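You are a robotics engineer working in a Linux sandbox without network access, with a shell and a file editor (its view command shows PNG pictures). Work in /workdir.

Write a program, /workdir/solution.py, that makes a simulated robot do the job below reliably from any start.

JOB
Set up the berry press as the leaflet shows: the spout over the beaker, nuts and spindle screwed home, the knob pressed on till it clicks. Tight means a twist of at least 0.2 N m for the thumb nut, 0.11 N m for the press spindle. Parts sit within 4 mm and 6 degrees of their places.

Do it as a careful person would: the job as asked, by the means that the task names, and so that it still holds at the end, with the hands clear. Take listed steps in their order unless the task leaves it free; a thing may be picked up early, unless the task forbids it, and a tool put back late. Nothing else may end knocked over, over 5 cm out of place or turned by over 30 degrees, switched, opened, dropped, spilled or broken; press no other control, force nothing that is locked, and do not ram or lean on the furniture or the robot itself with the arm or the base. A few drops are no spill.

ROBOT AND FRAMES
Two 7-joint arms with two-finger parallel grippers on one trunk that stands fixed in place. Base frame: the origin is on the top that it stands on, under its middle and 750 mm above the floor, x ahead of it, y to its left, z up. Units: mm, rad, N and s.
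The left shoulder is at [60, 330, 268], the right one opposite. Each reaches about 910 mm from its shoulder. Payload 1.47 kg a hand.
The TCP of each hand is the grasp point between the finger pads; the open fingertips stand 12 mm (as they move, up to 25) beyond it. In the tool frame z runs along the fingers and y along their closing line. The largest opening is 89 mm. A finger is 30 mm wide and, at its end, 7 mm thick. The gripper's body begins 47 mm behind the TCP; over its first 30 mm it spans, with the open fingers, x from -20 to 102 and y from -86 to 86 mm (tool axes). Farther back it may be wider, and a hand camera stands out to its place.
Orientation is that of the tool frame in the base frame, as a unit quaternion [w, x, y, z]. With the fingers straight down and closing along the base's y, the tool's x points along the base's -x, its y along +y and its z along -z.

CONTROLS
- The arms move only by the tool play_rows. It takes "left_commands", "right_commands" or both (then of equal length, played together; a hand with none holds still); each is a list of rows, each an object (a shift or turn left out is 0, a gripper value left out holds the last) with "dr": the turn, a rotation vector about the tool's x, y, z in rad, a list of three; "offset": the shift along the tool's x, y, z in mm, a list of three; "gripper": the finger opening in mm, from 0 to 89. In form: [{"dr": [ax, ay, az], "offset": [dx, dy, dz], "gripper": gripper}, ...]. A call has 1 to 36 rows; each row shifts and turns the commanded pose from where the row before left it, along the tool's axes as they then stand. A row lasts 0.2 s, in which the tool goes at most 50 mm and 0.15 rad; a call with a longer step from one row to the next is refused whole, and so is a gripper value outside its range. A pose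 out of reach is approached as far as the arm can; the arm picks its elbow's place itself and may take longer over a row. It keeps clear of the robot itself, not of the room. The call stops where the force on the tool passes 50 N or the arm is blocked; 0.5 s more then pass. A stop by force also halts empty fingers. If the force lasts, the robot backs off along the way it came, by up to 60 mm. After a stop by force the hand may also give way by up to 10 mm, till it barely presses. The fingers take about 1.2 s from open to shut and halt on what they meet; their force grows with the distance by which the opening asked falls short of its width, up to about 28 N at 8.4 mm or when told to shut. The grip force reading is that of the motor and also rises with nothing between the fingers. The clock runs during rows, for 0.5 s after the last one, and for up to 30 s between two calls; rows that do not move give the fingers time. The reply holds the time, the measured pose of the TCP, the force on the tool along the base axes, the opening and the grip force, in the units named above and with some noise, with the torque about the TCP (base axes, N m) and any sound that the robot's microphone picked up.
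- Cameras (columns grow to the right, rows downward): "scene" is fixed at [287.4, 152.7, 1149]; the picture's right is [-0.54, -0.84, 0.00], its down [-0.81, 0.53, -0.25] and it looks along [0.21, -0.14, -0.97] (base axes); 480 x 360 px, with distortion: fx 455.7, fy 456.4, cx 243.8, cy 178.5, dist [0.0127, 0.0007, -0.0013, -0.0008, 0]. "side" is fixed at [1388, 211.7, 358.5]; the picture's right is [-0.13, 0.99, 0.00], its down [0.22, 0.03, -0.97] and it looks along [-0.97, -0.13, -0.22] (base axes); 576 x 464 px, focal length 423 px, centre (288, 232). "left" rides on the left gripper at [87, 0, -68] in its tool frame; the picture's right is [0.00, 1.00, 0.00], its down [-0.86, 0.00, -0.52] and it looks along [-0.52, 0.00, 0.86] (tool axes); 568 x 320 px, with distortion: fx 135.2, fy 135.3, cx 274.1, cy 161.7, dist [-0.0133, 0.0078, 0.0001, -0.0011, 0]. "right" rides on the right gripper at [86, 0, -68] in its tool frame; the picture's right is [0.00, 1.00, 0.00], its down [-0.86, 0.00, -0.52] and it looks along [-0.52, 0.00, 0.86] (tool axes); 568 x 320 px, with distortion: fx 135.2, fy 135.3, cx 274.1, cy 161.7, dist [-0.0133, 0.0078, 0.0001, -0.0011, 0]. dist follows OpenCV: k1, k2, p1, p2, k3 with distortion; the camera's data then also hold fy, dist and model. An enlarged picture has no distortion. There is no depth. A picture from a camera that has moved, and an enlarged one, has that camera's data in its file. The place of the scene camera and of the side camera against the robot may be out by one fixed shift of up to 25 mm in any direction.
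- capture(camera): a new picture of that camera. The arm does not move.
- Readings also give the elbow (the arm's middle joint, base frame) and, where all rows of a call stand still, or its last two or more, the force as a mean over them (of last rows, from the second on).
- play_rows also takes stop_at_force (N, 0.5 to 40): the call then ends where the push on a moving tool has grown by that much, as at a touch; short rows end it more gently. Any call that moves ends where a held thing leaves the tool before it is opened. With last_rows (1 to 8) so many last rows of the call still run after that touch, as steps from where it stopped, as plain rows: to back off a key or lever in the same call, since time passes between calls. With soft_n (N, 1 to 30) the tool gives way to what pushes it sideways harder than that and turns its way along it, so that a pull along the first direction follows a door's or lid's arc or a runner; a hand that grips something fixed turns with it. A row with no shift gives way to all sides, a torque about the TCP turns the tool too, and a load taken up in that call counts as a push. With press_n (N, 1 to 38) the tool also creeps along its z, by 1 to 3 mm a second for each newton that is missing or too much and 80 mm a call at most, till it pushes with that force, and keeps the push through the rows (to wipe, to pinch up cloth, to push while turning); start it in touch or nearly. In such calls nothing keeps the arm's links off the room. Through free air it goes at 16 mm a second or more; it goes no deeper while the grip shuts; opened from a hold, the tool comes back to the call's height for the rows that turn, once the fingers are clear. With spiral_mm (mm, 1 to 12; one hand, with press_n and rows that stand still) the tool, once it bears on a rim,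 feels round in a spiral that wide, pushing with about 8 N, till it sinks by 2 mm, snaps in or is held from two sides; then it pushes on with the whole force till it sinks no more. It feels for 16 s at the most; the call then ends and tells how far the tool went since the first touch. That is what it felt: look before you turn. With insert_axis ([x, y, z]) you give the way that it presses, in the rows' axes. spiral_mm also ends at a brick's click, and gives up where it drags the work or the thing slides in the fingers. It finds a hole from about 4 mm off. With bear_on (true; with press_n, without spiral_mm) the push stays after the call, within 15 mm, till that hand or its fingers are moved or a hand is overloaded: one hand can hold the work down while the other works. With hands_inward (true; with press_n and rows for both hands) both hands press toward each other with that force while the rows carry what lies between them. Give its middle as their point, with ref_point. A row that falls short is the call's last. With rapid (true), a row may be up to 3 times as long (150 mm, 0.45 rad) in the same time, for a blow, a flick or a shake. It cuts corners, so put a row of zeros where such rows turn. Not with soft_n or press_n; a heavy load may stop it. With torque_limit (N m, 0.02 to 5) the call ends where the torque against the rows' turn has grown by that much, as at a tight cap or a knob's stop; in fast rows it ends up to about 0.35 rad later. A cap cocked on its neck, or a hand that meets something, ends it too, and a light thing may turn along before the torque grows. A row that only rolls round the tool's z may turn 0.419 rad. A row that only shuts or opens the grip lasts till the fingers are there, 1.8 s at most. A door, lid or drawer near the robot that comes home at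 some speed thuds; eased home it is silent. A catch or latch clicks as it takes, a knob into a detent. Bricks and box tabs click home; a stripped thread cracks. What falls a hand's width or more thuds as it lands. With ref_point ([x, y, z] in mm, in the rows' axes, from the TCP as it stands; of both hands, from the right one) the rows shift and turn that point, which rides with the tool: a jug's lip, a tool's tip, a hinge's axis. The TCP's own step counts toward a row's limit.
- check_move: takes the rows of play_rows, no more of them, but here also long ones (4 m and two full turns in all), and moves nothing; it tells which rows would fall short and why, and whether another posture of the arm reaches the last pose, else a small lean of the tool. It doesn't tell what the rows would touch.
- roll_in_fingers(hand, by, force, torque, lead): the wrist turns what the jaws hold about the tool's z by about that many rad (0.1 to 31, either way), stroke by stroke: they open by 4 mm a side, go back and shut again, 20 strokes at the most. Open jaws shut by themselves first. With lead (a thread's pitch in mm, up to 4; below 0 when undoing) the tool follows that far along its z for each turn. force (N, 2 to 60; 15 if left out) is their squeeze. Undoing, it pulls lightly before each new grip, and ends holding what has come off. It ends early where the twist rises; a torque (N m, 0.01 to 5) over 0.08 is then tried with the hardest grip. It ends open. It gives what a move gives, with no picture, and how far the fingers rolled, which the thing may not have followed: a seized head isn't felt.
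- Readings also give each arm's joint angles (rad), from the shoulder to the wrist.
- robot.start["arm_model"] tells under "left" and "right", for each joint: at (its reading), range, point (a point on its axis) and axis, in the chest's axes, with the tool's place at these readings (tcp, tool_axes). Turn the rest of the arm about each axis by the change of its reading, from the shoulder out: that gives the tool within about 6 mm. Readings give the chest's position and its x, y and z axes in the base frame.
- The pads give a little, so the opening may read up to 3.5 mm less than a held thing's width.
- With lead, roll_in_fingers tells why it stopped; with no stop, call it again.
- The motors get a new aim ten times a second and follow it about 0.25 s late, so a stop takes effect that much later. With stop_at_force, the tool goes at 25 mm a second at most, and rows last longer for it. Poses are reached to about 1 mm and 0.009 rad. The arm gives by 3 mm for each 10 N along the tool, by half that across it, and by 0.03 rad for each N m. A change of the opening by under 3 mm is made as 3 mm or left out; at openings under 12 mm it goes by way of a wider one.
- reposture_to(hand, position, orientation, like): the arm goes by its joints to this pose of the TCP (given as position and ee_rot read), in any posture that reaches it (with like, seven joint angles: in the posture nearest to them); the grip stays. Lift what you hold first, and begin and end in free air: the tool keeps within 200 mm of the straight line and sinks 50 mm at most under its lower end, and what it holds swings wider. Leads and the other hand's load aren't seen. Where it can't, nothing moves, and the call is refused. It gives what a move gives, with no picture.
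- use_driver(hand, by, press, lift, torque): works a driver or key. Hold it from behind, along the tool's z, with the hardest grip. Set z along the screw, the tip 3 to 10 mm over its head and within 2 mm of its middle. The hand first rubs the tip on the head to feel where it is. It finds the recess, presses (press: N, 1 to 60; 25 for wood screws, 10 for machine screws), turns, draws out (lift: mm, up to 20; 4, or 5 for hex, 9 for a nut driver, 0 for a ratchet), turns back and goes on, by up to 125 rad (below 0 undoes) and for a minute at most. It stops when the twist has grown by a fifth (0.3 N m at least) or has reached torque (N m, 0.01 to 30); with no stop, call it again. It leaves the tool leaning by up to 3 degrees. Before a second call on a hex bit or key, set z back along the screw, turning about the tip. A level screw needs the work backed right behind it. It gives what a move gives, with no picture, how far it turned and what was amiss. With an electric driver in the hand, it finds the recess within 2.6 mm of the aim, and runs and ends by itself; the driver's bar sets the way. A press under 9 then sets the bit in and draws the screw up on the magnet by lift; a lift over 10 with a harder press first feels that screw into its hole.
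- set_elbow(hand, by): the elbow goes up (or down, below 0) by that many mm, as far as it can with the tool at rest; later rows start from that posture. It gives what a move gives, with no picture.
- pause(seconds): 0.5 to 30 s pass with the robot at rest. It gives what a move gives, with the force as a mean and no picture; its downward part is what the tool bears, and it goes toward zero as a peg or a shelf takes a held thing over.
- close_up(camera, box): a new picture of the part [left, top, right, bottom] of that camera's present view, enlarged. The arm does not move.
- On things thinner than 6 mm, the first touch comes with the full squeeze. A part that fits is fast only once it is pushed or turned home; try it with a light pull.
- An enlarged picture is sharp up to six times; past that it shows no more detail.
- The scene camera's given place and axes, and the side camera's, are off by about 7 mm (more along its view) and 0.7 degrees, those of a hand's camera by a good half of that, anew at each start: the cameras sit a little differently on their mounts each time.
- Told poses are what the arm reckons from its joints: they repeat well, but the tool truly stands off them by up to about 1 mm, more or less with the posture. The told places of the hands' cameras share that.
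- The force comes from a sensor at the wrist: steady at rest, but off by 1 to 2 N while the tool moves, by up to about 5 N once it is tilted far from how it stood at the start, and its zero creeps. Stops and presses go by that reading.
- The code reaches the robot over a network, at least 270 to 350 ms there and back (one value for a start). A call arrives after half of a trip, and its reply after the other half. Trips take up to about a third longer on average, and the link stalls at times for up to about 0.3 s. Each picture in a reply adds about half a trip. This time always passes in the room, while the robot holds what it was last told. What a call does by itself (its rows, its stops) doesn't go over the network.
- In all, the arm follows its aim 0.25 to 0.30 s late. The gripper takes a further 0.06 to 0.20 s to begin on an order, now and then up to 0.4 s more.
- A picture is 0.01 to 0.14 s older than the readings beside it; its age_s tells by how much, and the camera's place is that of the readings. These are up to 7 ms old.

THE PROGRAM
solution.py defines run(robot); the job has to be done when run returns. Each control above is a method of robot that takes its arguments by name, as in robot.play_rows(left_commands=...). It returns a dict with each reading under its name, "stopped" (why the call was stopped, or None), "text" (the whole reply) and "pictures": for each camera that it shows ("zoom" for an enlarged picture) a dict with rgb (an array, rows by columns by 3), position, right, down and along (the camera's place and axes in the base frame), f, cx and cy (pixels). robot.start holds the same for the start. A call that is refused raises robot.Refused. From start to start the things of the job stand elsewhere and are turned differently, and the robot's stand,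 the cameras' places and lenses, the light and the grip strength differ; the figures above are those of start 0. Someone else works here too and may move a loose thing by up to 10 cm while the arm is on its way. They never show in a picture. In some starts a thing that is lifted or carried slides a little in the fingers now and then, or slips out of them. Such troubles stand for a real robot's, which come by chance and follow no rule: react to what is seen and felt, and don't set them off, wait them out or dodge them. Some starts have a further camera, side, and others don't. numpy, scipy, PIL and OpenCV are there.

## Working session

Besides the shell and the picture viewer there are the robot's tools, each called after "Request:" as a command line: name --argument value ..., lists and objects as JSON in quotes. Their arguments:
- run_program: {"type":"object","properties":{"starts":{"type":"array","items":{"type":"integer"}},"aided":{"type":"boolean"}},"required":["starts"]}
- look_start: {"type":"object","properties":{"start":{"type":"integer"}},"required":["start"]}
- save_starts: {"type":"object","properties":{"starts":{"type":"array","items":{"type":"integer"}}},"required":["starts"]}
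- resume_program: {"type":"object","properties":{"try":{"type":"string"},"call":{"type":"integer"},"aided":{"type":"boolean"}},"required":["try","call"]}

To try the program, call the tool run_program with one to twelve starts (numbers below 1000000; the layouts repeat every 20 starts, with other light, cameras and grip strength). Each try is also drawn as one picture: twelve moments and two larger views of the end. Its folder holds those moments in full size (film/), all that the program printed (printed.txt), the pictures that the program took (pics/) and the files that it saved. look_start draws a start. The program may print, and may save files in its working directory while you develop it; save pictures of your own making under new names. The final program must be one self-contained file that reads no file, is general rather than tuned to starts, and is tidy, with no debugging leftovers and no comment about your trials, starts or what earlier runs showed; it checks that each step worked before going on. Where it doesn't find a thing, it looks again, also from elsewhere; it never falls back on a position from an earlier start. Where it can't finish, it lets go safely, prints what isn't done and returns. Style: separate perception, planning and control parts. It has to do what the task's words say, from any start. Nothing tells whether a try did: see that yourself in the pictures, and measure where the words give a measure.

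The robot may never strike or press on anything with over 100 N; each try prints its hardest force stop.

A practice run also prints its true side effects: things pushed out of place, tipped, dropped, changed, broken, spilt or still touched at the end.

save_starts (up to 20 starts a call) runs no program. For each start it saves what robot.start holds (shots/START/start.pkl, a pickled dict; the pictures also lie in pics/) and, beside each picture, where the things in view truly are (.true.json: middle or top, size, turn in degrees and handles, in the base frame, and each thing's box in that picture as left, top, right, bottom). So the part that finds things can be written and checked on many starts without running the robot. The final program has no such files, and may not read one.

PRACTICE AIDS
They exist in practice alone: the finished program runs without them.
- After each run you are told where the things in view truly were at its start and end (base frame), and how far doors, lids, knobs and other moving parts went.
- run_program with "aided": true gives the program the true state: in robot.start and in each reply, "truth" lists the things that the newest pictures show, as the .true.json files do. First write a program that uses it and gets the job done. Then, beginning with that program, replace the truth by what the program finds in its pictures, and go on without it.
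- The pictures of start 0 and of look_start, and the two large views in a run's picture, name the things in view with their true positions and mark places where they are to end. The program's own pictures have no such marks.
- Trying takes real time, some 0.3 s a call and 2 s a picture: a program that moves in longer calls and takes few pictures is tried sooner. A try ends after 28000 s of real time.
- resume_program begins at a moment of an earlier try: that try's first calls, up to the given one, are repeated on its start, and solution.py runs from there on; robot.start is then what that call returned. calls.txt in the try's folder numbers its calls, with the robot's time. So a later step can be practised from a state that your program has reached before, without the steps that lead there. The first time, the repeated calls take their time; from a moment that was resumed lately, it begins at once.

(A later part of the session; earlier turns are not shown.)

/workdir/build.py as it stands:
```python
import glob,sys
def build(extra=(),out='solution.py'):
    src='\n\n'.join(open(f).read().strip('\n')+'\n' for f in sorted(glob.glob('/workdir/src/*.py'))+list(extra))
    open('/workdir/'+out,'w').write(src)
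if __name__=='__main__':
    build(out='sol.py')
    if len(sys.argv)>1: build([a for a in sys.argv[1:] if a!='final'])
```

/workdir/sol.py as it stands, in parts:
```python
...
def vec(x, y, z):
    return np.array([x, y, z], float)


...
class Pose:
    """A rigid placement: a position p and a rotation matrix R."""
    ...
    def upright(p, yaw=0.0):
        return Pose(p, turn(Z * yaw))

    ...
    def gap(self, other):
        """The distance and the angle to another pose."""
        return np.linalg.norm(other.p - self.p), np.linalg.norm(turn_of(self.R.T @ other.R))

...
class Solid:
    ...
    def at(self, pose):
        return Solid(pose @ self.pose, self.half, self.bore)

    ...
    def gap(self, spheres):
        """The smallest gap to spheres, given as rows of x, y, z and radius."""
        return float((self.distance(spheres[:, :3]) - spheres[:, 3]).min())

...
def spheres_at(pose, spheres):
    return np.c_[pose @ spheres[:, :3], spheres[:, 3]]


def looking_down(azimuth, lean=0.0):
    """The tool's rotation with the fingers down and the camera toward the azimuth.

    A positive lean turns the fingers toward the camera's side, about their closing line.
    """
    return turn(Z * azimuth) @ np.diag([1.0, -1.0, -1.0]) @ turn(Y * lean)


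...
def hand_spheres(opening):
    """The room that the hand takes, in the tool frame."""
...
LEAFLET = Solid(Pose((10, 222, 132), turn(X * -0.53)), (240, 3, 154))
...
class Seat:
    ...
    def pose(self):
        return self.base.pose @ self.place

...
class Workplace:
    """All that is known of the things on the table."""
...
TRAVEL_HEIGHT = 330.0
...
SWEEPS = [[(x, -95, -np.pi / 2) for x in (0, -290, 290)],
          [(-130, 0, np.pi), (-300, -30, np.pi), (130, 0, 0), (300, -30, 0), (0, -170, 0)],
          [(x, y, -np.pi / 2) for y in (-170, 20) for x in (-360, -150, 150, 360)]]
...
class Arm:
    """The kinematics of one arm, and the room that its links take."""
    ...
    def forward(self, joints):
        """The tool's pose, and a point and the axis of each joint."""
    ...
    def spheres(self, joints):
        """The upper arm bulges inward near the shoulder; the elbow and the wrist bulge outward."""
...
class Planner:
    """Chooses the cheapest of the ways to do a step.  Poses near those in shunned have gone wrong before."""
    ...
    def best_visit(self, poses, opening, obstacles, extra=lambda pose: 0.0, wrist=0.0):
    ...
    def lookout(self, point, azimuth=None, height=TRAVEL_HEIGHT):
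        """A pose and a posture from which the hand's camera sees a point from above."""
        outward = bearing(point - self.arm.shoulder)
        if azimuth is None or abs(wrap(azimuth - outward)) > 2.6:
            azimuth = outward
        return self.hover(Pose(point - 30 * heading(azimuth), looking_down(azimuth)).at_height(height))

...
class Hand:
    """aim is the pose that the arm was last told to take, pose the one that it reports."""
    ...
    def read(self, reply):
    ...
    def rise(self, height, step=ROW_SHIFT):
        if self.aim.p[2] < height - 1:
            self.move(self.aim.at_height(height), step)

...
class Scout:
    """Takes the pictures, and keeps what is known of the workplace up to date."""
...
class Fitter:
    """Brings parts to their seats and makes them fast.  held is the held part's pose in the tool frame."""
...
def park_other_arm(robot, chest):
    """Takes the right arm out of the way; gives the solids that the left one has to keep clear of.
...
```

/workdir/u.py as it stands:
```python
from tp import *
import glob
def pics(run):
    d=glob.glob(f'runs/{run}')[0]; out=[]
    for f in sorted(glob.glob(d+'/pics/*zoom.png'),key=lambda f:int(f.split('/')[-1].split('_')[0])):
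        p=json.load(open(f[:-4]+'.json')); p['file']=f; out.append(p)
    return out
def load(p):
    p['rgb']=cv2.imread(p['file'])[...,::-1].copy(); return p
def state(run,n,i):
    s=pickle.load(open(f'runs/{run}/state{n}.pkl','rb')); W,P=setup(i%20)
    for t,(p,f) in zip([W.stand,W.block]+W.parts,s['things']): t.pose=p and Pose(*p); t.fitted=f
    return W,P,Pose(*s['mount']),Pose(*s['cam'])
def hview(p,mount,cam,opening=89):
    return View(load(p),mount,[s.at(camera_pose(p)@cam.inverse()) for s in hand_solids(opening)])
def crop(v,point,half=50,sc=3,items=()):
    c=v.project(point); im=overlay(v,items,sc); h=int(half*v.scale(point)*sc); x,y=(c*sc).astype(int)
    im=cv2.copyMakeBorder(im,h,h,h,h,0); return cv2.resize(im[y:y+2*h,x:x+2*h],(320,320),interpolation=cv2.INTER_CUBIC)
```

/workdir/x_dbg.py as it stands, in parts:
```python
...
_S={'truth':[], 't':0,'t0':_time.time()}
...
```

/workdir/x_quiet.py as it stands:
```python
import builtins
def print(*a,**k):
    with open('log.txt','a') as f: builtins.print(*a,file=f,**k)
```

Request:
run_program --starts '[20,23,24,33,34,35]' --aided true

```text
start 20: the program ran to its end; ended at 1736 s after 765 calls; force stops 0; side effects: none; picture: runs/034_start20/film.png
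truly, at the start (base frame, mm): juice beaker middle [366.0, -248.0, 32.0], turned -33.0 degrees; juice pan middle [245.0, -53.0, 24.0], turned -135.0 degrees; currant basket middle [479.0, -131.0, 42.0], turned -125.0 degrees; pressing plate middle [686.0, 177.0, 30.0], turned -23.0 degrees; cross beam middle [549.0, 286.0, 19.0], turned 126.0 degrees; thumb nut middle [602.0, 98.0, 20.0], turned 153.0 degrees; thumb nut middle [701.0, 295.0, 20.0], turned 25.0 degrees; press spindle middle [561.0, 8.0, 22.0], turned 91.0 degrees; star knob middle [590.0, -52.0, 25.0], turned -42.0 degrees; press stand middle [414.0, 53.0, 101.0], turned 45.0 degrees; press leaflet middle [226.0, 242.0, 133.0], turned 46.0 degrees; press work board middle [435.0, 32.0, 17.0], turned 45.0 degrees
truly, at the end (base frame, mm): juice beaker middle [463.0, 4.0, 44.0], turned 11.0 degrees; juice pan middle [407.0, 61.0, 84.0], turned 49.0 degrees; currant basket middle [357.0, -89.0, 52.0], turned -125.0 degrees; pressing plate middle [686.0, 177.0, 30.0], turned -23.0 degrees; cross beam middle [549.0, 286.0, 19.0], turned 126.0 degrees; thumb nut middle [602.0, 98.0, 20.0], turned 153.0 degrees; thumb nut middle [701.0, 295.0, 20.0], turned 25.0 degrees; press spindle middle [561.0, 8.0, 22.0], turned 91.0 degrees; star knob middle [590.0, -52.0, 25.0], turned -42.0 degrees; coffee mill crank middle [-165.0, 33.0, 85.0], turned to -0.0 degrees (shut 0.0, open 360.0); coffee mill middle [-219.0, -21.0, 114.0], turned 45.0 degrees
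truly, parts that move: coffee mill crank turns from 0 (shut) to 360 (open) degrees: -0 at the start, -0 to -0 on the way, -0 at the end; spinner lid turns from 0 (shut) to 100 (open) degrees: -0 at the start, -0 to -0 on the way, -0 at the end; spinner basket turns from 0 (shut) to 360 (open) degrees: -0 at the start, -0 to -0 on the way, -0 at the end

start 23: the program ran to its end; ended at 363 s after 168 calls; force stops 0; side effects: none; picture: runs/034_start23/film.png
truly, at the start (base frame, mm): juice beaker middle [355.0, -187.0, 32.0], turned -18.0 degrees; juice pan middle [271.0, -87.0, 24.0], turned -125.0 degrees; currant basket middle [168.0, -228.0, 42.0], turned 90.0 degrees; pressing plate middle [659.0, 61.0, 30.0], turned 23.0 degrees; cross beam middle [790.0, 207.0, 19.0], turned -146.0 degrees; thumb nut middle [503.0, -72.0, 20.0], turned -48.0 degrees; thumb nut middle [535.0, -23.0, 20.0], turned -160.0 degrees; press spindle middle [596.0, 133.0, 22.0], turned -79.0 degrees; star knob middle [473.0, -136.0, 25.0], turned 125.0 degrees; press leaflet middle [242.0, 262.0, 133.0], turned 45.0 degrees; press stand middle [414.0, 53.0, 101.0], turned 45.0 degrees; press work board middle [435.0, 32.0, 17.0], turned 45.0 degrees
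truly, at the end (base frame, mm): juice beaker middle [463.0, 4.0, 44.0], turned -2.0 degrees; juice pan middle [367.0, -97.0, 36.0], turned 44.0 degrees; currant basket middle [168.0, -228.0, 42.0], turned 90.0 degrees; pressing plate middle [659.0, 61.0, 30.0], turned 23.0 degrees; cross beam middle [790.0, 207.0, 19.0], turned -146.0 degrees; thumb nut middle [503.0, -72.0, 20.0], turned -48.0 degrees; thumb nut middle [535.0, -23.0, 20.0], turned -160.0 degrees; press spindle middle [596.0, 133.0, 22.0], turned -79.0 degrees; star knob middle [473.0, -136.0, 25.0], turned 125.0 degrees; spinner lid middle [503.0, 649.0, 156.0], turned to -0.0 degrees (shut 0.0, open 100.0); spinner basket middle [499.0, 654.0, 80.0], turned to -0.0 degrees (shut 0.0, open 360.0)
truly, parts that move: coffee mill crank turns from 0 (shut) to 360 (open) degrees: -0 at the start, -0 to -0 on the way, -0 at the end; spinner lid turns from 0 (shut) to 100 (open) degrees: -0 at the start, -0 to -0 on the way, -0 at the end; spinner basket turns from 0 (shut) to 360 (open) degrees: -0 at the start, -0 to -0 on the way, -0 at the end

start 24: the program ran to its end; ended at 1100 s after 635 calls; force stops 0; side effects: none; picture: runs/034_start24/film.png
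truly, at the start (base frame, mm): juice beaker middle [355.0, -216.0, 32.0], turned 55.0 degrees; juice pan middle [119.0, -124.0, 24.0], turned -144.0 degrees; currant basket middle [253.0, -30.0, 42.0], turned -39.0 degrees; pressing plate middle [552.0, 180.0, 30.0], turned 94.0 degrees; cross beam middle [583.0, 293.0, 19.0], turned 130.0 degrees; thumb nut middle [481.0, -96.0, 20.0], turned 148.0 degrees; thumb nut middle [708.0, 285.0, 20.0], turned 26.0 degrees; press spindle middle [603.0, 109.0, 22.0], turned 90.0 degrees; star knob middle [636.0, 355.0, 25.0], turned 163.0 degrees; press leaflet middle [249.0, 267.0, 133.0], turned 46.0 degrees; press stand middle [414.0, 53.0, 101.0], turned 45.0 degrees; press work board middle [435.0, 32.0, 17.0], turned 45.0 degrees; spinner lid middle [503.0, 649.0, 156.0], turned to -0.0 degrees (shut 0.0, open 100.0); spinner basket middle [499.0, 654.0, 80.0], turned to -0.0 degrees (shut 0.0, open 360.0)
truly, at the end (base frame, mm): juice beaker middle [463.0, 4.0, 44.0], turned 68.0 degrees; juice pan middle [407.0, 59.0, 84.0], turned 45.0 degrees; currant basket middle [358.0, -91.0, 52.0], turned -40.0 degrees; pressing plate middle [552.0, 180.0, 30.0], turned 94.0 degrees; cross beam middle [583.0, 293.0, 19.0], turned 130.0 degrees; thumb nut middle [481.0, -96.0, 20.0], turned 148.0 degrees; thumb nut middle [708.0, 285.0, 20.0], turned 26.0 degrees; press spindle middle [603.0, 109.0, 22.0], turned 90.0 degrees; star knob middle [636.0, 355.0, 25.0], turned 163.0 degrees; coffee mill crank middle [-165.0, 33.0, 85.0], turned to -0.0 degrees (shut 0.0, open 360.0); coffee mill middle [-219.0, -21.0, 114.0], turned 45.0 degrees
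truly, parts that move: spinner lid turns from 0 (shut) to 100 (open) degrees: -0 at the start, -0 to -0 on the way, -0 at the end; spinner basket turns from 0 (shut) to 360 (open) degrees: -0 at the start, -0 to -0 on the way, -0 at the end; coffee mill crank turns from 0 (shut) to 360 (open) degrees: -0 at the start, -0 to -0 on the way, -0 at the end

start 33: the program ran to its end; ended at 1353 s after 592 calls; force stops 0; side effects: none; picture: runs/034_start33/film.png
truly, at the start (base frame, mm): juice beaker middle [489.0, -96.0, 32.0], turned 43.0 degrees; juice pan middle [280.0, -99.0, 24.0], turned 34.0 degrees; currant basket middle [252.0, -296.0, 42.0], turned 90.0 degrees; pressing plate middle [721.0, 180.0, 30.0], turned -35.0 degrees; cross beam middle [617.0, 331.0, 19.0], turned -171.0 degrees; thumb nut middle [409.0, -155.0, 20.0], turned -92.0 degrees; thumb nut middle [587.0, 93.0, 20.0], turned 12.0 degrees; press spindle middle [528.0, 218.0, 22.0], turned 174.0 degrees; star knob middle [578.0, -39.0, 25.0], turned -132.0 degrees; press stand middle [414.0, 53.0, 101.0], turned 45.0 degrees; press leaflet middle [226.0, 243.0, 133.0], turned 46.0 degrees; press work board middle [435.0, 32.0, 17.0], turned 45.0 degrees
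truly, at the end (base frame, mm): juice beaker middle [464.0, 3.0, 44.0], turned 12.0 degrees; juice pan middle [407.0, 59.0, 84.0], turned 45.0 degrees; currant basket middle [397.0, 69.0, 106.0], turned 151.0 degrees; pressing plate middle [397.0, 70.0, 136.0], turned -20.0 degrees; cross beam middle [396.0, 70.0, 169.0], turned 45.0 degrees; thumb nut middle [334.0, 9.0, 184.0], turned -56.0 degrees; thumb nut middle [458.0, 133.0, 184.0], turned 22.0 degrees; press spindle middle [396.0, 70.0, 193.0], turned -174.0 degrees; star knob middle [396.0, 70.0, 234.0], turned 150.0 degrees; press stand middle [414.0, 53.0, 101.0], turned 45.0 degrees; press work board middle [435.0, 32.0, 17.0], turned 45.0 degrees; press leaflet middle [226.0, 242.0, 133.0], turned 46.0 degrees
truly, parts that move: spinner lid turns from 0 (shut) to 100 (open) degrees: -0 at the start, -0 to -0 on the way, -0 at the end; spinner basket turns from 0 (shut) to 360 (open) degrees: -0 at the start, -0 to -0 on the way, -0 at the end; coffee mill crank turns from 0 (shut) to 360 (open) degrees: -0 at the start, -0 to -0 on the way, -0 at the end

start 34: the program ran to its end; ended at 1809 s after 758 calls; force stops 0; side effects: none; picture: runs/034_start34/film.png
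truly, at the start (base frame, mm): juice beaker middle [466.0, -98.0, 32.0], turned -38.0 degrees; juice pan middle [149.0, -127.0, 24.0], turned -45.0 degrees; currant basket middle [344.0, -153.0, 42.0], turned -121.0 degrees; pressing plate middle [784.0, 183.0, 30.0], turned -49.0 degrees; cross beam middle [578.0, 228.0, 19.0], turned -135.0 degrees; thumb nut middle [688.0, 46.0, 20.0], turned 77.0 degrees; thumb nut middle [696.0, 321.0, 20.0], turned -66.0 degrees; press spindle middle [616.0, 43.0, 22.0], turned -105.0 degrees; star knob middle [571.0, -69.0, 25.0], turned 80.0 degrees; press leaflet middle [226.0, 242.0, 133.0], turned 46.0 degrees; press stand middle [414.0, 53.0, 101.0], turned 45.0 degrees; press work board middle [435.0, 32.0, 17.0], turned 45.0 degrees
truly, at the end (base frame, mm): juice beaker middle [464.0, 3.0, 44.0], turned -62.0 degrees; juice pan middle [408.0, 59.0, 84.0], turned 46.0 degrees; currant basket middle [397.0, 70.0, 106.0], turned -60.0 degrees; pressing plate middle [397.0, 70.0, 136.0], turned -77.0 degrees; cross beam middle [396.0, 69.0, 169.0], turned 45.0 degrees; thumb nut middle [666.0, 33.0, 20.0], turned 83.0 degrees; thumb nut middle [622.0, 199.0, 25.0], turned -134.0 degrees; press spindle middle [615.0, 39.0, 22.0], turned -113.0 degrees; star knob middle [572.0, -71.0, 25.0], turned 80.0 degrees; press stand middle [414.0, 52.0, 101.0], turned 45.0 degrees; press work board middle [436.0, 31.0, 17.0], turned 45.0 degrees
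truly, parts that move: coffee mill crank turns from 0 (shut) to 360 (open) degrees: -0 at the start, -0 to -0 on the way, -0 at the end; spinner lid turns from 0 (shut) to 100 (open) degrees: -0 at the start, -0 to -0 on the way, -0 at the end; spinner basket turns from 0 (shut) to 360 (open) degrees: -0 at the start, -0 to -0 on the way, -0 at the end

start 35: the program ran to its end; ended at 2022 s after 830 calls; force stops 0; side effects: bp nut1 was dropped, not set down; picture: runs/034_start35/film.png
truly, at the start (base frame, mm): juice beaker middle [325.0, -311.0, 32.0], turned -38.0 degrees; juice pan middle [233.0, -71.0, 24.0], turned 45.0 degrees; currant basket middle [130.0, -206.0, 42.0], turned -78.0 degrees; pressing plate middle [729.0, 254.0, 30.0], turned 122.0 degrees; cross beam middle [590.0, 272.0, 19.0], turned 135.0 degrees; thumb nut middle [699.0, 74.0, 20.0], turned 175.0 degrees; thumb nut middle [670.0, 313.0, 20.0], turned -52.0 degrees; press spindle middle [326.0, 151.0, 22.0], turned 104.0 degrees; star knob middle [662.0, 20.0, 25.0], turned -151.0 degrees; press leaflet middle [226.0, 242.0, 133.0], turned 46.0 degrees; press stand middle [414.0, 53.0, 101.0], turned 45.0 degrees; press work board middle [435.0, 32.0, 17.0], turned 45.0 degrees
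truly, at the end (base frame, mm): juice beaker middle [463.0, 3.0, 44.0], turned -27.0 degrees; juice pan middle [406.0, 59.0, 84.0], turned 44.0 degrees; currant basket middle [395.0, 69.0, 106.0], turned -5.0 degrees; pressing plate middle [395.0, 69.0, 136.0], turned 92.0 degrees; cross beam middle [396.0, 70.0, 169.0], turned 45.0 degrees; thumb nut middle [334.0, 9.0, 184.0], turned 123.0 degrees; thumb nut middle [458.0, 133.0, 184.0], turned 173.0 degrees; press spindle middle [304.0, 168.0, 10.0], turned 130.0 degrees; star knob middle [662.0, 20.0, 25.0], turned -151.0 degrees; press leaflet middle [225.0, 242.0, 133.0], turned 46.0 degrees; press stand middle [414.0, 53.0, 101.0], turned 45.0 degrees; press work board middle [435.0, 32.0, 17.0], turned 45.0 degrees
truly, parts that move: coffee mill crank turns from 0 (shut) to 360 (open) degrees: -0 at the start, -0 to -0 on the way, -0 at the end; spinner lid turns from 0 (shut) to 100 (open) degrees: -0 at the start, -0 to -0 on the way, -0 at the end; spinner basket turns from 0 (shut) to 360 (open) degrees: -0 at the start, -0 to -0 on the way, -0 at the end; nutcracker lever turns from 95 (shut) to 0 (open) degrees: 95 at the start, 95 to 95 on the way, 95 at the end
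```

```bash
cd /workdir; for s in 20 23 24; do echo "=== $s"; grep -vE "STANDMOTION|  seat d|  hand s|real |RECOVER" runs/034_start$s/log.txt | cut -c1-190 | sed -n '1,200p' | awk '/INJECTED lean/{f=1} f' | head -42; done
```

```text
=== 20
basket: INJECTED lean
  CONFIRM 3 at [ 176.4 -346.    12. ] -> None
  SEARCHED None TRUE [([357.0, -89.0, 52.0], 15)]
basket: a move was cut short: left hand out of reach, approached as far as the arm can
  CONFIRM 3 at [ 174.3 -347.7   12. ] -> None
  SEARCHED None TRUE [([357.0, -89.0, 52.0], 15)]
basket: a move was cut short: left hand out of reach, approached as far as the arm can
  CONFIRM 3 at [ 176.2 -346.1   12. ] -> None
  SEARCHED None TRUE [([357.0, -89.0, 52.0], 15)]
basket: a move was cut short: left hand out of reach, approached as far as the arm can
  CONFIRM 3 at [ 173.8 -348.    12.1] -> None
  SEARCHED None TRUE [([357.0, -89.0, 52.0], 15)]
basket: a move was cut short: left hand out of reach, approached as far as the arm can
  CONFIRM 3 at [ 175.6 -346.6   12. ] -> None
  SEARCHED None TRUE [([357.0, -89.0, 52.0], 15)]
basket: a move was cut short: left hand out of reach, approached as far as the arm can
  CONFIRM 3 at [ 174.6 -347.7   12. ] -> None
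  SEARCHED None TRUE [([357.0, -89.0, 52.0], 15)]
basket: a move was cut short: left hand out of reach, approached as far as the arm can
  CONFIRM 3 at [ 174.7 -347.6   12. ] -> None
  SEARCHED None TRUE [([357.0, -89.0, 52.0], 15)]
basket: a move was cut short: left hand out of reach, approached as far as the arm can
  CONFIRM 3 at [ 173.9 -348.1   12. ] -> None
  SEARCHED None TRUE [([357.0, -89.0, 52.0], 15)]
basket: a move was cut short: left hand out of reach, approached as far as the arm can
  CONFIRM 3 at [ 175.5 -346.9   12. ] -> None
  CONFIRM 3 at [ 174.4 -348.1   12. ] -> None
  SEARCHED None TRUE [([357.0, -89.0, 52.0], 15)]
basket: a move was cut short: left hand out of reach, approached as far as the arm can
  CONFIRM 3 at [ 175.5 -346.    12.1] -> None
  CONFIRM 3 at [ 174.7 -348.    12. ] -> None
  SEARCHED None TRUE [([357.0, -89.0, 52.0], 15)]
basket: a move was cut short: left hand out of reach, approached as far as the arm can
  CONFIRM 3 at [ 174.6 -347.7   12. ] -> None
  SEARCHED None TRUE [([357.0, -89.0, 52.0], 15)]
basket: a move was cut short: left hand out of reach, approached as far as the arm can
  CONFIRM 3 at [ 174.2 -347.5   12.1] -> None
  SEARCHED None TRUE [([357.0, -89.0, 52.0], 15)]
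basket: a move was cut short: left hand out of reach, approached as far as the arm can
  CONFIRM 3 at [ 174.9 -347.8   12. ] -> None
  SEARCHED None TRUE [([357.0, -89.0, 52.0], 15)]
basket: a move was cut short: left hand out of reach, approached as far as the arm can
=== 23
pan: INJECTED lean
  SEARCHED (array([282.1, -94.6,  11.1]), 'err[-97.1  11.2 -12.9] y-169.7 tilt0.1/11') TRUE [([367.0, -97.0, 36.0], 11)]
Stopped: the pan is nowhere to be seen
Not done: pan, basket, plate, beam, thumb nut, thumb nut, spindle, knob
=== 24
basket: INJECTED lean
  CONFIRM 3 at [314.2 -87.   12.1] -> None
  CONFIRM 3 at [ 174.8 -349.3   12. ] -> None
  SEARCHED None TRUE [([358.0, -91.0, 52.0], 15)]
basket: a move was cut short: left hand out of reach, approached as far as the arm can
  CONFIRM 3 at [ 174.  -349.4   12. ] -> None
  SEARCHED None TRUE [([358.0, -91.0, 52.0], 15)]
basket: a move was cut short: left hand out of reach, approached as far as the arm can
  CONFIRM 3 at [ 174.9 -348.9   12. ] -> None
  SEARCHED None TRUE [([358.0, -91.0, 52.0], 15)]
basket: a move was cut short: left hand out of reach, approached as far as the arm can
  CONFIRM 3 at [ 174.5 -349.2   12. ] -> None
  SEARCHED None TRUE [([358.0, -91.0, 52.0], 15)]
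basket: a move was cut short: left hand out of reach, approached as far as the arm can
  CONFIRM 3 at [ 177.4 -346.3   12.1] -> None
  SEARCHED None TRUE [([358.0, -91.0, 52.0], 15)]
basket: a move was cut short: left hand out of reach, approached as far as the arm can
  CONFIRM 3 at [ 174.6 -349.    12. ] -> None
  SEARCHED None TRUE [([358.0, -91.0, 52.0], 15)]
basket: a move was cut short: left hand out of reach, approached as far as the arm can
  CONFIRM 3 at [ 174.2 -348.9   12. ] -> None
  SEARCHED None TRUE [([358.0, -91.0, 52.0], 15)]
basket: a move was cut short: left hand out of reach, approached as far as the arm can
  CONFIRM 3 at [ 174.2 -348.9   12. ] -> None
  SEARCHED None TRUE [([358.0, -91.0, 52.0], 15)]
basket: a move was cut short: left hand out of reach, approached as far as the arm can
  CONFIRM 3 at [ 175.3 -348.5   12. ] -> None
  SEARCHED None TRUE [([358.0, -91.0, 52.0], 15)]
basket: a move was cut short: left hand out of reach, approached as far as the arm can
  CONFIRM 3 at [ 174.5 -348.9   12. ] -> None
  SEARCHED None TRUE [([358.0, -91.0, 52.0], 15)]
basket: a move was cut short: left hand out of reach, approached as far as the arm can
  CONFIRM 3 at [ 174.8 -349.2   12. ] -> None
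  SEARCHED None TRUE [([358.0, -91.0, 52.0], 15)]
basket: a move was cut short: left hand out of reach, approached as far as the arm can
  CONFIRM 3 at [ 174.5 -349.1   12. ] -> None
  SEARCHED None TRUE [([358.0, -91.0, 52.0], 15)]
basket: a move was cut short: left hand out of reach, approached as far as the arm can
  CONFIRM 3 at [ 174.6 -349.1   12. ] -> None
  SEARCHED None TRUE [([358.0, -91.0, 52.0], 15)]
basket: a move was cut short: left hand out of reach, approached as far as the arm can
  CONFIRM 3 at [ 174.6 -348.9   12. ] -> None
```

```bash
cd /workdir; for s in 33 34; do echo "=== $s"; grep -E "^> |^[a-zA-Z ]+: |CONFIRM|lower False|SPIRAL|HEARD" runs/034_start$s/log.txt | sed 's/a move was cut short: //; s/the commanded pose.*//' | cut -c1-160 | head -100; done
```

```text
=== 33
survey missing: [] stand [396.6  70.2   0. ] block [169.6  64.7  12.1] mount [-0.4 -1.2  7.5] t 37.8
> beaker t38  at[490.4 -96.5  11.8] w45/60 lean0 cost 0.0+0.0+1.1
   HEARD thud t 96.4
beaker: INJECTED drop
  CONFIRM 3 at [554.7 190.6  35. ] -> None
  CONFIRM 3 at [ 505.8 -107.3   11.2] -> ('err[ 0.2 -0.4 -0.3] tilt0.1/0', 0.7)
> beaker t141  at[ 506.2 -107.4   11.7] w45/60 lean0 cost 0.0+0.1+1.1
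beaker: in place
> pan t190  at[271.6 -87.1  11.4] w5/18 lean0 cost 0.0+0.3+2.9
pan: in place
> basket t236  at[ 252.5 -295.5   11.1] w5/18 lean0 cost 0.0+0.0+0.2
basket: in place
> plate t285  at[721.  179.9  11.9] w22/37 lean15 cost 1.2+0.1+1.1
plate: in place
> beam t333  at[616.5 330.2  11.5] w39/54 lean0 cost 0.0+0.2+0.5
beam: INJECTED lean
  CONFIRM 3 at [493.4 354.2  12. ] -> None
  CONFIRM 3 at [481.5 342.5  12. ] -> None
  CONFIRM 3 at [528.5 389.2  12. ] -> None
  CONFIRM 3 at [ 350.6 -117.8   12. ] -> ('err[ 0.5 -0.7  0.2] y0.4 tilt6.3/6', 0.94)
> beam t461  at[ 352.  -117.2   23.2] w39/54 lean6 cost 0.0+0.6+0.5
beam: in place
> thumb nut t517  at[587.3  93.2  11.4] w27/42 lean0 cost 0.0+0.3+1.0
   HEARD thud t 541.2
thumb nut: INJECTED drop
  CONFIRM 3 at [587.1  93.1  10.8] -> ('err[ 0.3 -0.1 -0.1] tilt0.0/0', 0.92)
> thumb nut t570  at[587.3  92.9  11.9] w27/42 lean0 cost 0.0+0.5+1.0
thumb nut: in place
> thumb nut t735  at[ 409.6 -155.    11.5] w27/42 lean0 cost 0.0+0.0+0.9
thumb nut: in place
> spindle t882 VIA at[525.2 178.9  18.2] w25/37 lean25 cost 0.6+3.1+1.3
   HEARD thud t 906.4
spindle: INJECTED drop
  CONFIRM 3 at [549.9 217.5  18. ] -> ('err[ 0.1 -0.6 -0.4] tilt84.6/85', 0.44)
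> spindle t939 VIA at[548.  218.4  18. ] w25/37 lean25 cost 0.6+0.3+1.3
> spindle t989  at[469.3 236.5  12.2] w22/40 lean0 cost 0.0+1.4+0.0
spindle: in place
> knob t1124  at[578.2 -39.2  11.5] w52/67 lean0 cost 0.0+0.1+0.2
knob: INJECTED drop
  CONFIRM 3 at [578.4 -18.8  19.4] -> ('err[ 0.8 -0.6  1.3] tilt40.1/39', 0.65)
> knob t1195 STOP at[579.9 -19.9  20.4] w52/66 lean16 cost 0.0+0.5+0.1
  CONFIRM 3 at [622.6 197.7  14.7] -> ('err[ 0.2 -0.4  0.1] y-0.4 tilt0.0/0', 0.71)
> knob t1281  at[622.2 197.7  12.1] w52/67 lean0 cost 0.0+0.0+0.2
   HEARD snap t 1347.0
knob: in place
=== 34
survey missing: [] stand [396.1  70.3   0. ] block [169.8  65.2  11.6] mount [ 4.6 -4.2 -3.3] t 38.9
> beaker t39  at[465.8 -98.6  11.9] w45/60 lean0 cost 0.0+0.1+1.1
   HEARD thud t 98.2
beaker: INJECTED drop
  CONFIRM 3 at [ 481.7 -114.    11.3] -> ('err[-0.2  0.2 -0.3] tilt0.1/0', 0.63)
> beaker t127  at[ 481.8 -113.8   11.7] w45/60 lean0 cost 0.0+0.1+1.1
beaker: in place
> pan t176  at[ 159.4 -117.1   11.6] w5/18 lean0 cost 0.0+0.0+2.8
pan: in place
> basket t224  at[ 343.8 -153.4   11.5] w5/18 lean0 cost 0.0+0.0+0.2
basket: in place
> plate t270  at[784.8 183.8  11.7] w22/37 lean30 cost 2.5+0.3+1.0
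plate: in place
> beam t318  at[578.1 227.7  11.8] w39/54 lean0 cost 0.0+0.1+0.5
beam: INJECTED lean
  CONFIRM 3 at [463.3 326.   12. ] -> None
  CONFIRM 3 at [526.1 389.6  12. ] -> None
  CONFIRM 3 at [442.8 297.2  12. ] -> None
  CONFIRM 3 at [ 347.6 -116.8   12. ] -> ('err[-0.1  0.1  0.1] y-0.2 tilt6.3/6', 0.94)
> beam t448  at[ 349.5 -116.3   23.2] w39/54 lean6 cost 0.0+0.3+0.5
beam: in place
> thumb nut t504  at[694.9 321.3  11.8] w27/42 lean0 cost 0.0+0.3+1.0
   HEARD thud t 530.4
thumb nut: INJECTED drop
  CONFIRM 3 at [730.4 294.6  11.7] -> ('err[ 0.2 -0.3  0.3] tilt180.0/180', 0.88)
> thumb nut t564 STOP at[730.2 294.7  28.3] w27/41 lean55 cost 4.0+0.5+0.1
  CONFIRM 3 at [688.5  46.4  11.9] -> ('err[-0.1 -0.1  0.2] tilt0.0/0', 0.85)
> thumb nut t658 STOP at[687.9  45.9  12.2] w27/42 lean15 cost 1.2+2.8+0.0
thumb nut: something is in the way
  CONFIRM 3 at [686.1  45.2  12. ] -> ('err[0.  0.2 0.1] tilt0.0/0', 0.86)
> thumb nut t741 STOP at[686.   45.2  12.1] w27/42 lean15 cost 1.2+2.8+0.1
thumb nut: something is in the way
  CONFIRM 3 at [685.   44.6  11.9] -> ('err[ 0.1 -0.3  0.3] tilt0.0/0', 0.85)
> thumb nut t827 STOP at[685.1  44.7  12.3] w27/42 lean15 cost 1.2+2.8+0.1
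thumb nut: stopped in row 10 (left hand): the arm was blocked; 
  CONFIRM 3 at [684.1  44.   12.1] -> ('err[ 0.2 -0.1  0.3] tilt0.0/0', 0.87)
> thumb nut t906 STOP at[684.2  43.9  12.3] w27/42 lean15 cost 1.2+2.9+0.1
thumb nut: something is in the way
  CONFIRM 3 at [683.5  43.   12.1] -> ('err[ 0.2 -0.   0.4] tilt0.0/0', 0.83)
> thumb nut t991 STOP at[683.2  43.   12.4] w27/42 lean15 cost 1.2+3.0+0.2
thumb nut: stopped in row 12 (left hand): the arm was blocked (forearm on something outside); 
  CONFIRM 3 at [682.1  41.9  12.2] -> ('err[-0.2  0.   0. ] tilt0.0/0', 0.86)
> thumb nut t1070 STOP at[681.8  42.   12. ] w27/42 lean15 cost 1.2+3.2+0.2
thumb nut: something is in the way
  CONFIRM 3 at [677.7  39.1  11.9] -> ('err[-0.3  0.2  0.2] tilt0.0/0', 0.88)
> thumb nut t1155 STOP at[677.7  39.2  12.2] w27/42 lean15 cost 1.2+3.6+0.2
thumb nut: left hand out of reach, approached as far as the arm can
  CONFIRM 3 at [676.7  38.4  12. ] -> ('err[-0.1  0.4  0.1] tilt0.0/0', 0.87)
> thumb nut t1233 STOP at[676.9  38.4  12.1] w27/42 lean15 cost 1.2+3.9+0.3
thumb nut: something is in the way
  CONFIRM 3 at [675.2  37.4  12. ] -> ('err[ 0.5 -0.5  0.2] tilt0.1/0', 0.88)
> thumb nut t1320 STOP at[675.5  37.5  12.2] w27/42 lean15 cost 1.2+4.0+0.3
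thumb nut: stopped in row 12 (left hand): the arm was blocked (forearm on something outside); 
  CONFIRM 3 at [674.3  36.6  12. ] -> ('err[-0.7 -0.5  0.2] tilt0.1/0', 0.84)
> thumb nut t1396 STOP at[674.3  36.5  12.2] w27/42 lean15 cost 1.2+4.2+0.3
thumb nut: something is in the way
  CONFIRM 3 at [672.7  35.8  12. ] -> ('err[-0.6 -0.4  0.2] tilt0.2/0', 0.84)
> thumb nut t1478 STOP at[672.4  35.6  12.2] w27/42 lean15 cost 1.2+4.3+0.4
thumb nut: something is in the way
  CONFIRM 3 at [670.2  34.2  12. ] -> ('err[-0.3  0.5  0.1] tilt0.2/0', 0.82)
> thumb nut t1566 STOP at[669.7  34.5  12.1] w27/42 lean15 cost 1.2+4.7+0.1
thumb nut: something is in the way
  CONFIRM 3 at [667.5  33.8  11.9] -> ('err[-0.1 -0.1  0.4] tilt0.2/0', 0.86)
> thumb nut t1652 STOP at[667.8  33.9  12.4] w27/42 lean15 cost 1.2+4.6+0.1
thumb nut: something is in the way
  CONFIRM 3 at [666.6  33.5  12.2] -> ('err[-0.1 -0.6  0.2] tilt0.0/0', 0.86)
> thumb nut t1741 STOP at[666.9  33.4  12.2] w27/42 lean15 cost 1.2+4.7+0.2
thumb nut: something is in the way
Stopped: thumb nut: something is in the way
Not done: thumb nut, thumb nut, spindle, knob
```

```bash
cd /workdir; for s in 35; do echo "=== $s"; grep -E "^> |^[a-zA-Z ]+: |CONFIRM|lower False|SPIRAL|HEARD" runs/034_start$s/log.txt | sed 's/a move was cut short: //; s/the commanded pose.*//' | cut -c1-160 | head -60; done; cat runs/034_start*/stops.txt | grep -v "changed by as much\|torque" | cut -c1-170 | head -20
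```

```text
=== 35
survey missing: [] stand [396.5  70.4   0. ] block [170.5  67.2  12. ] mount [-0.6 -1.8  1.5] t 38.1
> beaker t38  at[ 324.7 -311.8   11.9] w45/60 lean0 cost 0.0+0.3+1.1
beaker: it isn't where it was
  CONFIRM 3 at [ 331.2 -258.4   11.5] -> ('err[-0.4  0.2  0. ] tilt0.1/0', 0.77)
> beaker t94  at[ 330.6 -257.8   12. ] w45/60 lean0 cost 0.0+0.0+1.1
beaker: in place
> pan t145  at[223.9 -60.3  11.8] w5/18 lean0 cost 0.0+0.1+2.9
pan: in place
> basket t193  at[ 130.1 -205.7   11.3] w5/18 lean0 cost 0.0+0.0+0.2
basket: in place
> plate t239  at[729.6 252.9  11.9] w22/37 lean15 cost 1.2+0.1+1.1
   HEARD thud t 268.4
plate: INJECTED drop
  CONFIRM 3 at [728.4 253.9  12. ] -> ('err[ 0.4 -1.2  0.9] tilt0.3/0', 0.88)
> plate t297  at[728.4 253.8  13. ] w22/37 lean15 cost 1.2+0.2+1.1
plate: stopped in row 10 (left hand): the held thing left the tool; 
  CONFIRM 3 at [727.7 251.7  12.1] -> ('err[ 0.9 -0.4  0.4] tilt0.2/0', 0.87)
> plate t348  at[727.8 251.6  12.5] w22/37 lean15 cost 1.2+0.2+1.1
  lower False d[-1.2 -2.  18.1] F[ 0.  -0.2 -0.9] w22.0
plate: in place
> beam t484  at[591.1 272.5  11.7] w39/54 lean0 cost 0.0+0.1+0.4
beam: INJECTED lean
  CONFIRM 3 at [537.3 401.3  12. ] -> None
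  CONFIRM 3 at [732. 374.  12.] -> None
  CONFIRM 3 at [464.3 326.7  12. ] -> None
  CONFIRM 3 at [ 348.9 -116.4   12.2] -> ('err[-0.4  0.2  0.4] y-0.6 tilt6.2/6', 0.9)
> beam t626  at[ 350.1 -116.2   23.4] w39/54 lean6 cost 0.0+0.3+0.4
beam: in place
> thumb nut t685  at[671.  312.3  11.8] w27/42 lean0 cost 0.0+0.2+1.0
   HEARD thud t 711.0
thumb nut: INJECTED drop
  CONFIRM 3 at [670.9 310.4  11.1] -> ('err[-0.2 -0.7 -0.5] tilt0.0/0', 0.87)
> thumb nut t742  at[670.8 310.3  11.5] w27/42 lean0 cost 0.0+0.2+1.0
   HEARD thud t 766.6
thumb nut: stopped in row 11 (left hand): the held thing left the tool; 
  CONFIRM 3 at [713.8 287.8  11.7] -> ('err[-0.3 -0.2  0.1] tilt180.0/180', 0.81)
> thumb nut t798 STOP at[713.7 287.8  28.1] w27/41 lean55 cost 4.0+0.5+0.2
   HEARD thud t 840.6
thumb nut: stopped in row 7 (left hand): the held thing left the tool; 
  CONFIRM 3 at [667.3 305.   11.9] -> ('err[ 0.1 -0.   0. ] tilt180.0/180', 0.82)
> thumb nut t872 STOP at[666.1 305.   28. ] w27/41 lean55 cost 4.0+0.5+0.2
   HEARD thud t 918.1
thumb nut: stopped (left hand): the held thing left the tool; 
  CONFIRM 3 at [721.2 238.4  11.8] -> ('err[ 0.5 -0.3  0.1] tilt180.0/180', 0.82)
> thumb nut t951 STOP at[721.5 237.7  28.1] w27/41 lean55 cost 4.0+0.5+0.4
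   HEARD thud t 999.8
thumb nut: stopped in row 7 (left hand): the held thing left the tool; 
  CONFIRM 3 at [636.8 290.8  11.9] -> ('err[ 0.6 -0.7 -0.1] tilt0.0/0', 0.89)
> thumb nut t1031  at[636.6 290.3  11.9] w27/42 lean0 cost 0.0+0.1+1.0
thumb nut: in place
> thumb nut t1192 STOP at[699.   71.6  11.8] w27/42 lean15 cost 1.2+1.2+0.0
  CONFIRM 3 at [622.9 194.9  11.7] -> ('err[ 0.1  0.  -0. ] tilt0.0/0', 0.9)
> thumb nut t1255  at[623.1 195.   12. ] w27/42 lean0 cost 0.0+0.0+0.9
  SPIRAL d[-1.   0.2 -4.4] 6s stopped in row 3 (left hand): it sank and bears again, or is held from two sides; 
thumb nut: in place
> spindle t1413 STOP at[289.5 143.   18. ] w12/24 lean15 cost 2.2+4.8+0.2
spindle: INJECTED drop
  CONFIRM 3 at [275.7 141.1   5.9] -> ('err[ 0.3 -0.4 -0.4] tilt84.6/85', 0.42)
spindle: no grip on it is within reach
  CONFIRM 3 at [275.8 141.2   6. ] -> ('err[ 0.5 -0.7 -0.3] tilt84.6/85', 0.43)
858.1 [649.7, 98.5, 336.3] [0.0, 0.1, -0.8] stopped in row 10 (left hand): the arm was blocked; the commanded pose is now the measured one
1022.5 [641.6, 133.0, 340.6] [-0.8, -0.2, -0.7] stopped in row 12 (left hand): the arm was blocked (forearm on something outside); the commanded pose is now the measured 
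1024.7 [642.1, 139.0, 346.9] [-0.6, 0.2, -0.4] stopped in row 2 (left hand): the arm was blocked (forearm on something outside); the commanded pose is now the measured on
1349.6 [629.9, 161.8, 337.6] [-0.7, 0.2, -0.3] stopped in row 12 (left hand): the arm was blocked (forearm on something outside); the commanded pose is now the measured o
1352.0 [630.5, 165.9, 342.1] [-0.6, 0.5, -0.1] stopped in row 2 (left hand): the arm was blocked (forearm on something outside); the commanded pose is now the measured on
318.6 [726.4, 257.1, 144.6] [0.0, -0.3, 0.3] stopped in row 10 (left hand): the held thing left the tool; the commanded pose is now the measured one
766.6 [670.5, 310.9, 329.4] [0.1, -0.2, 0.6] stopped in row 11 (left hand): the held thing left the tool; the commanded pose is now the measured one
840.6 [698.1, 280.0, 261.5] [-0.2, -0.6, 0.5] stopped in row 7 (left hand): the held thing left the tool; the commanded pose is now the measured one
918.1 [614.2, 274.3, 289.6] [-0.1, 1.2, 0.6] stopped (left hand): the held thing left the tool; the commanded pose is now the measured one
999.8 [623.3, 215.5, 135.2] [0.1, -0.2, 0.1] stopped in row 7 (left hand): the held thing left the tool; the commanded pose is now the measured one
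1303.4 [333.1, 8.0, 210.4] [-0.5, -0.6, 1.0] stopped in row 3 (left hand): it sank and bears again, or is held from two sides; the commanded pose is now the measured one
```

```bash
cd /workdir; awk '$2>826 && $2<866' runs/034_start34/calls.txt | tr '\n' ';'; echo; awk '$2>1005 && $2<1032' runs/034_start34/calls.txt | tr '\n' ';'; echo; grep -n -A8 "t827 STOP" runs/034_start34/log.txt | cut -c1-200; ls runs/034_start34/film | head -30; python3 - <<'E'
from u import *
W,P,m,c=state('034_start34',5,34)
print([(p.kind.name,p.pose.p.round()) for p in W.parts])
E
```

```text
349 827.1 s reposture_to;350 827.4 s close_up;351 836.4 s reposture_to;352 838.6 s play_rows;353 841.4 s play_rows;354 841.7 s close_up;355 843.4 s play_rows;356 847.1 s play_rows;357 848.7 s play_rows;358 849.1 s close_up;359 852.1 s play_rows;360 855.0 s play_rows;361 858.1 s play_rows;362 859.2 s play_rows;363 860.7 s play_rows;364 862.2 s play_rows;365 865.5 s reposture_to;
422 1005.5 s close_up;423 1007.2 s play_rows;424 1010.9 s play_rows;425 1012.6 s play_rows;426 1013.0 s close_up;427 1016.1 s play_rows;428 1018.9 s play_rows;429 1022.5 s play_rows;430 1023.6 s play_rows;431 1024.7 s play_rows;432 1026.2 s play_rows;433 1029.8 s reposture_to;
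104:> thumb nut t827 STOP at[685.1  44.7  12.3] w27/42 lean15 cost 1.2+2.8+0.1
105-  look thumb nut s0.93 d[ 1.2  0.3 -0.6] err[ 1.3 -0.  -0.3] tilt0.1/0
106-  look thumb nut s0.36 d[4.9 1.  0. ] err[5.  0.7 0.3] tilt180.0/0
107-  look thumb nut s0.87 d[-0.2  0.4 -0.2] err[ 1.   0.3 -0.5] tilt0.2/0
108-thumb nut: a move was cut short: stopped in row 10 (left hand): the arm was blocked; the commanded pose is now the measured one
109-  RECOVER t 858.1 tcp [649.7  98.5 336.3] w 26.0 was [686.2  45.9  11.7]
110-  STANDMOTION d[0.1 0.1 0. ] 0.01
111-  CONFIRM 3 at [684.1  44.   12.1] -> ('err[ 0.2 -0.1  0.3] tilt0.0/0', 0.87)
112-  SEARCHED (array([684.2,  43.9,  12.3]), 'err[ 0.2 -0.1  0.3] tilt0.0/0') TRUE [([684.0, 44.0, 20.0], 0), ([619.0, 201.0, 25.0], 90)]
00_0s.png
01_84s.png
02_119s.png
03_191s.png
04_269s.png
05_419s.png
06_590s.png
07_865s.png
08_1019s.png
09_1261s.png
10_1478s.png
11_1809s.png
[('pan', array([397.,  70.,  72.])), ('basket', array([397.,  70.,  76.])), ('plate', array([397.,  70., 118.])), ('beam', array([396.,  70., 162.])), ('knob', array([572., -70.,  12.])), ('spindle', array([654.,  36.,  17.])), ('thumb nut', array([695., 321.,  12.])), ('thumb nut', array([688.,  46.,  11.])), ('beaker', array([464.,   3.,  24.]))]
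```

```bash
cd /workdir; python3 - <<'E'
import cv2,numpy as np
a=[cv2.imread(f'runs/034_start34/film/{n}.png') for n in ('07_865s','08_1019s')]; print(a[0].shape)
cv2.imwrite('tmp/a.png',np.hstack(a))
E
```

```text
(400, 640, 3)
```

View /workdir/tmp/a.png

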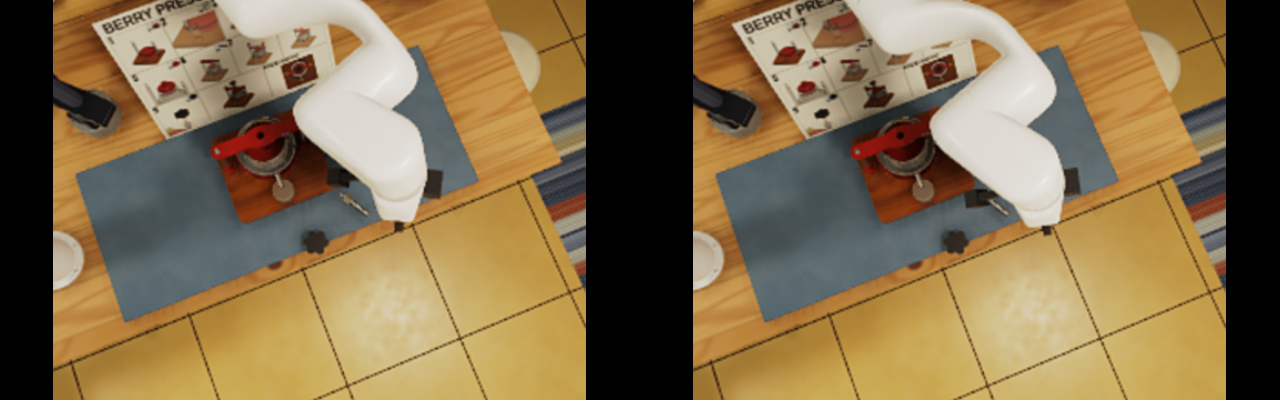

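```bash
cd /workdir; cat > x_exp.py <<'E'
def run(robot):
    chest = Pose(robot.start["chest position"], np.array(robot.start["chest axes"], float).T)
    W, hand = Workplace(), Hand(robot, "left")
    P = Planner(Arm(robot.start["arm_model"]["left"], chest), W); S = Scout(hand, P); F = Fitter(hand, P, S)
    W.robot_solids = park_other_arm(robot, chest); hand.rise(TRAVEL_HEIGHT)
    W.stand.pose=st=Pose.upright(vec(396.3,70.7,0),np.pi/4)
    rng=np.random.default_rng(int(robot.start['pictures']['scene']['f']*100))
    np.set_printoptions(precision=2)
    def go(target,joints,depth=0):
        x, y, z, w = Rotation.from_matrix(target.R).as_quat().tolist(); j0=hand.joints; p0=hand.pose.p
        try:
            s=hand.read(robot.reposture_to(hand='left', position=target.p.tolist(), orientation=[w, x, y, z], like=joints.tolist())); hand.aim=target
            if s or np.abs(hand.joints-joints).max()>.5: print(' '*depth,'ODD',s,target.p,joints,hand.joints)
            return True
        except robot.Refused as e:
            print(' '*depth,'REFUSED',str(e)[:260],p0.round(),target.p.round(),j0,joints)
            if depth>=1: return False
            mid=(j0+joints)/2; pose=P.arm.forward(mid)[0]
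            r=go(pose,mid,depth+1) and go(target,joints,depth+1); print(' '*depth,'  bisect',r,pose.p.round()); return r
    if rng.integers(2) or 1:
      for k,L in enumerate(SWEEPS):
        for x,y,az in L:
            pose,j=P.lookout(st@vec(x,y,0),st.yaw+az)
            if pose is None: print('none',x,y); continue
            room=np.vstack([P.arm.spheres(j),spheres_at(pose,hand_spheres(89))])
            print('look',x,y,go(pose,j),round(min(s.gap(room) for s in W.robot_solids)))
    n=0
    while n<45:
        p=st@vec(rng.uniform(-380,380),rng.uniform(-210,100),30); lean=np.radians(rng.choice([0,0,15,-15,30,-30,42,55]))
        pose=Pose(p,looking_down(rng.uniform(0,2*np.pi),lean))
        v=P.best_visit([pose],50,W.robot_solids+[LEAFLET.at(st)])
        if v is None: continue
        n+=1; go(v.hover,v.joints)
    print('end',_S['t'])
E
python3 build.py x_dbg.py x_quiet.py x_exp.py
```

```text
(no output)
```

Request:
run_program --starts '[20,34]'

```text
start 20: the simulator could not run this start; take another

start 34: the simulator could not run this start; take another
```

```bash
cd /workdir; ls runs | tail -4; ls runs/035* 2>/dev/null; free -m; df -h /workdir /tmp | tail -2; python3 -c "import ast;ast.parse(open('solution.py').read());print('ok')"
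```

```text
034_start34
034_start35
035_start20
035_start34
runs/035_start20:
log.txt
pics
printed.txt
solution.py

runs/035_start34:
log.txt
pics
printed.txt
solution.py
               total        used        free      shared  buff/cache   available
Mem:            3984         246        3806          13         111        3738
Swap:              0           0           0
/dev/vda        252G  2.2G   79G   3% /
/dev/vda        252G  2.2G   79G   3% /
ok
```

Request:
run_program --starts '[22,26]' --aided true

```text
start 22: the simulator could not run this start; take another

start 26: the simulator could not run this start; take another
```

```bash
cd /workdir; ps aux --sort=-%cpu | head -4 | cut -c1-150; cat runs/035_start20/log.txt | cut -c1-420; echo; diff <(cut -c1-30 runs/035_start20/log.txt) <(cut -c1-30 runs/035_start34/log.txt) | head; cat runs/035_start20/printed.txt | head -5; python3 build.py final
```

```text
USER       PID %CPU %MEM    VSZ   RSS TTY      STAT START   TIME COMMAND
root         1  0.3  0.3  65420 13088 ?        S<Ll 02:37   3:16 /process_api --firecracker-init --addr 0.0.0.0:2024 --max-ws-buffer-size 32768 --bloc
root      2925  0.1  0.0      0     0 ?        I    20:26   0:00 [kdamond.0]
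look 0 -95 True 153
look -290 -95 True 66
look 290 -95 True 136
look -130 0 True 159
look -300 -30 True 67
look 130 0 True 147
look 300 -30 True 135
look 0 -170 True 128
look -360 -170 True 50
look -150 -170 True 145
look 150 -170 True 125
look 360 -170 True 139
look -360 20 True -10
look -150 20 True 123
look 150 20 True 143
look 360 20 True 145

1c1
< look 0 -95 True 153
---
> look 0 -95 True 152
3c3
< look 290 -95 True 136
---
> look 290 -95 True 135
7c7
< look 300 -30 True 135
```

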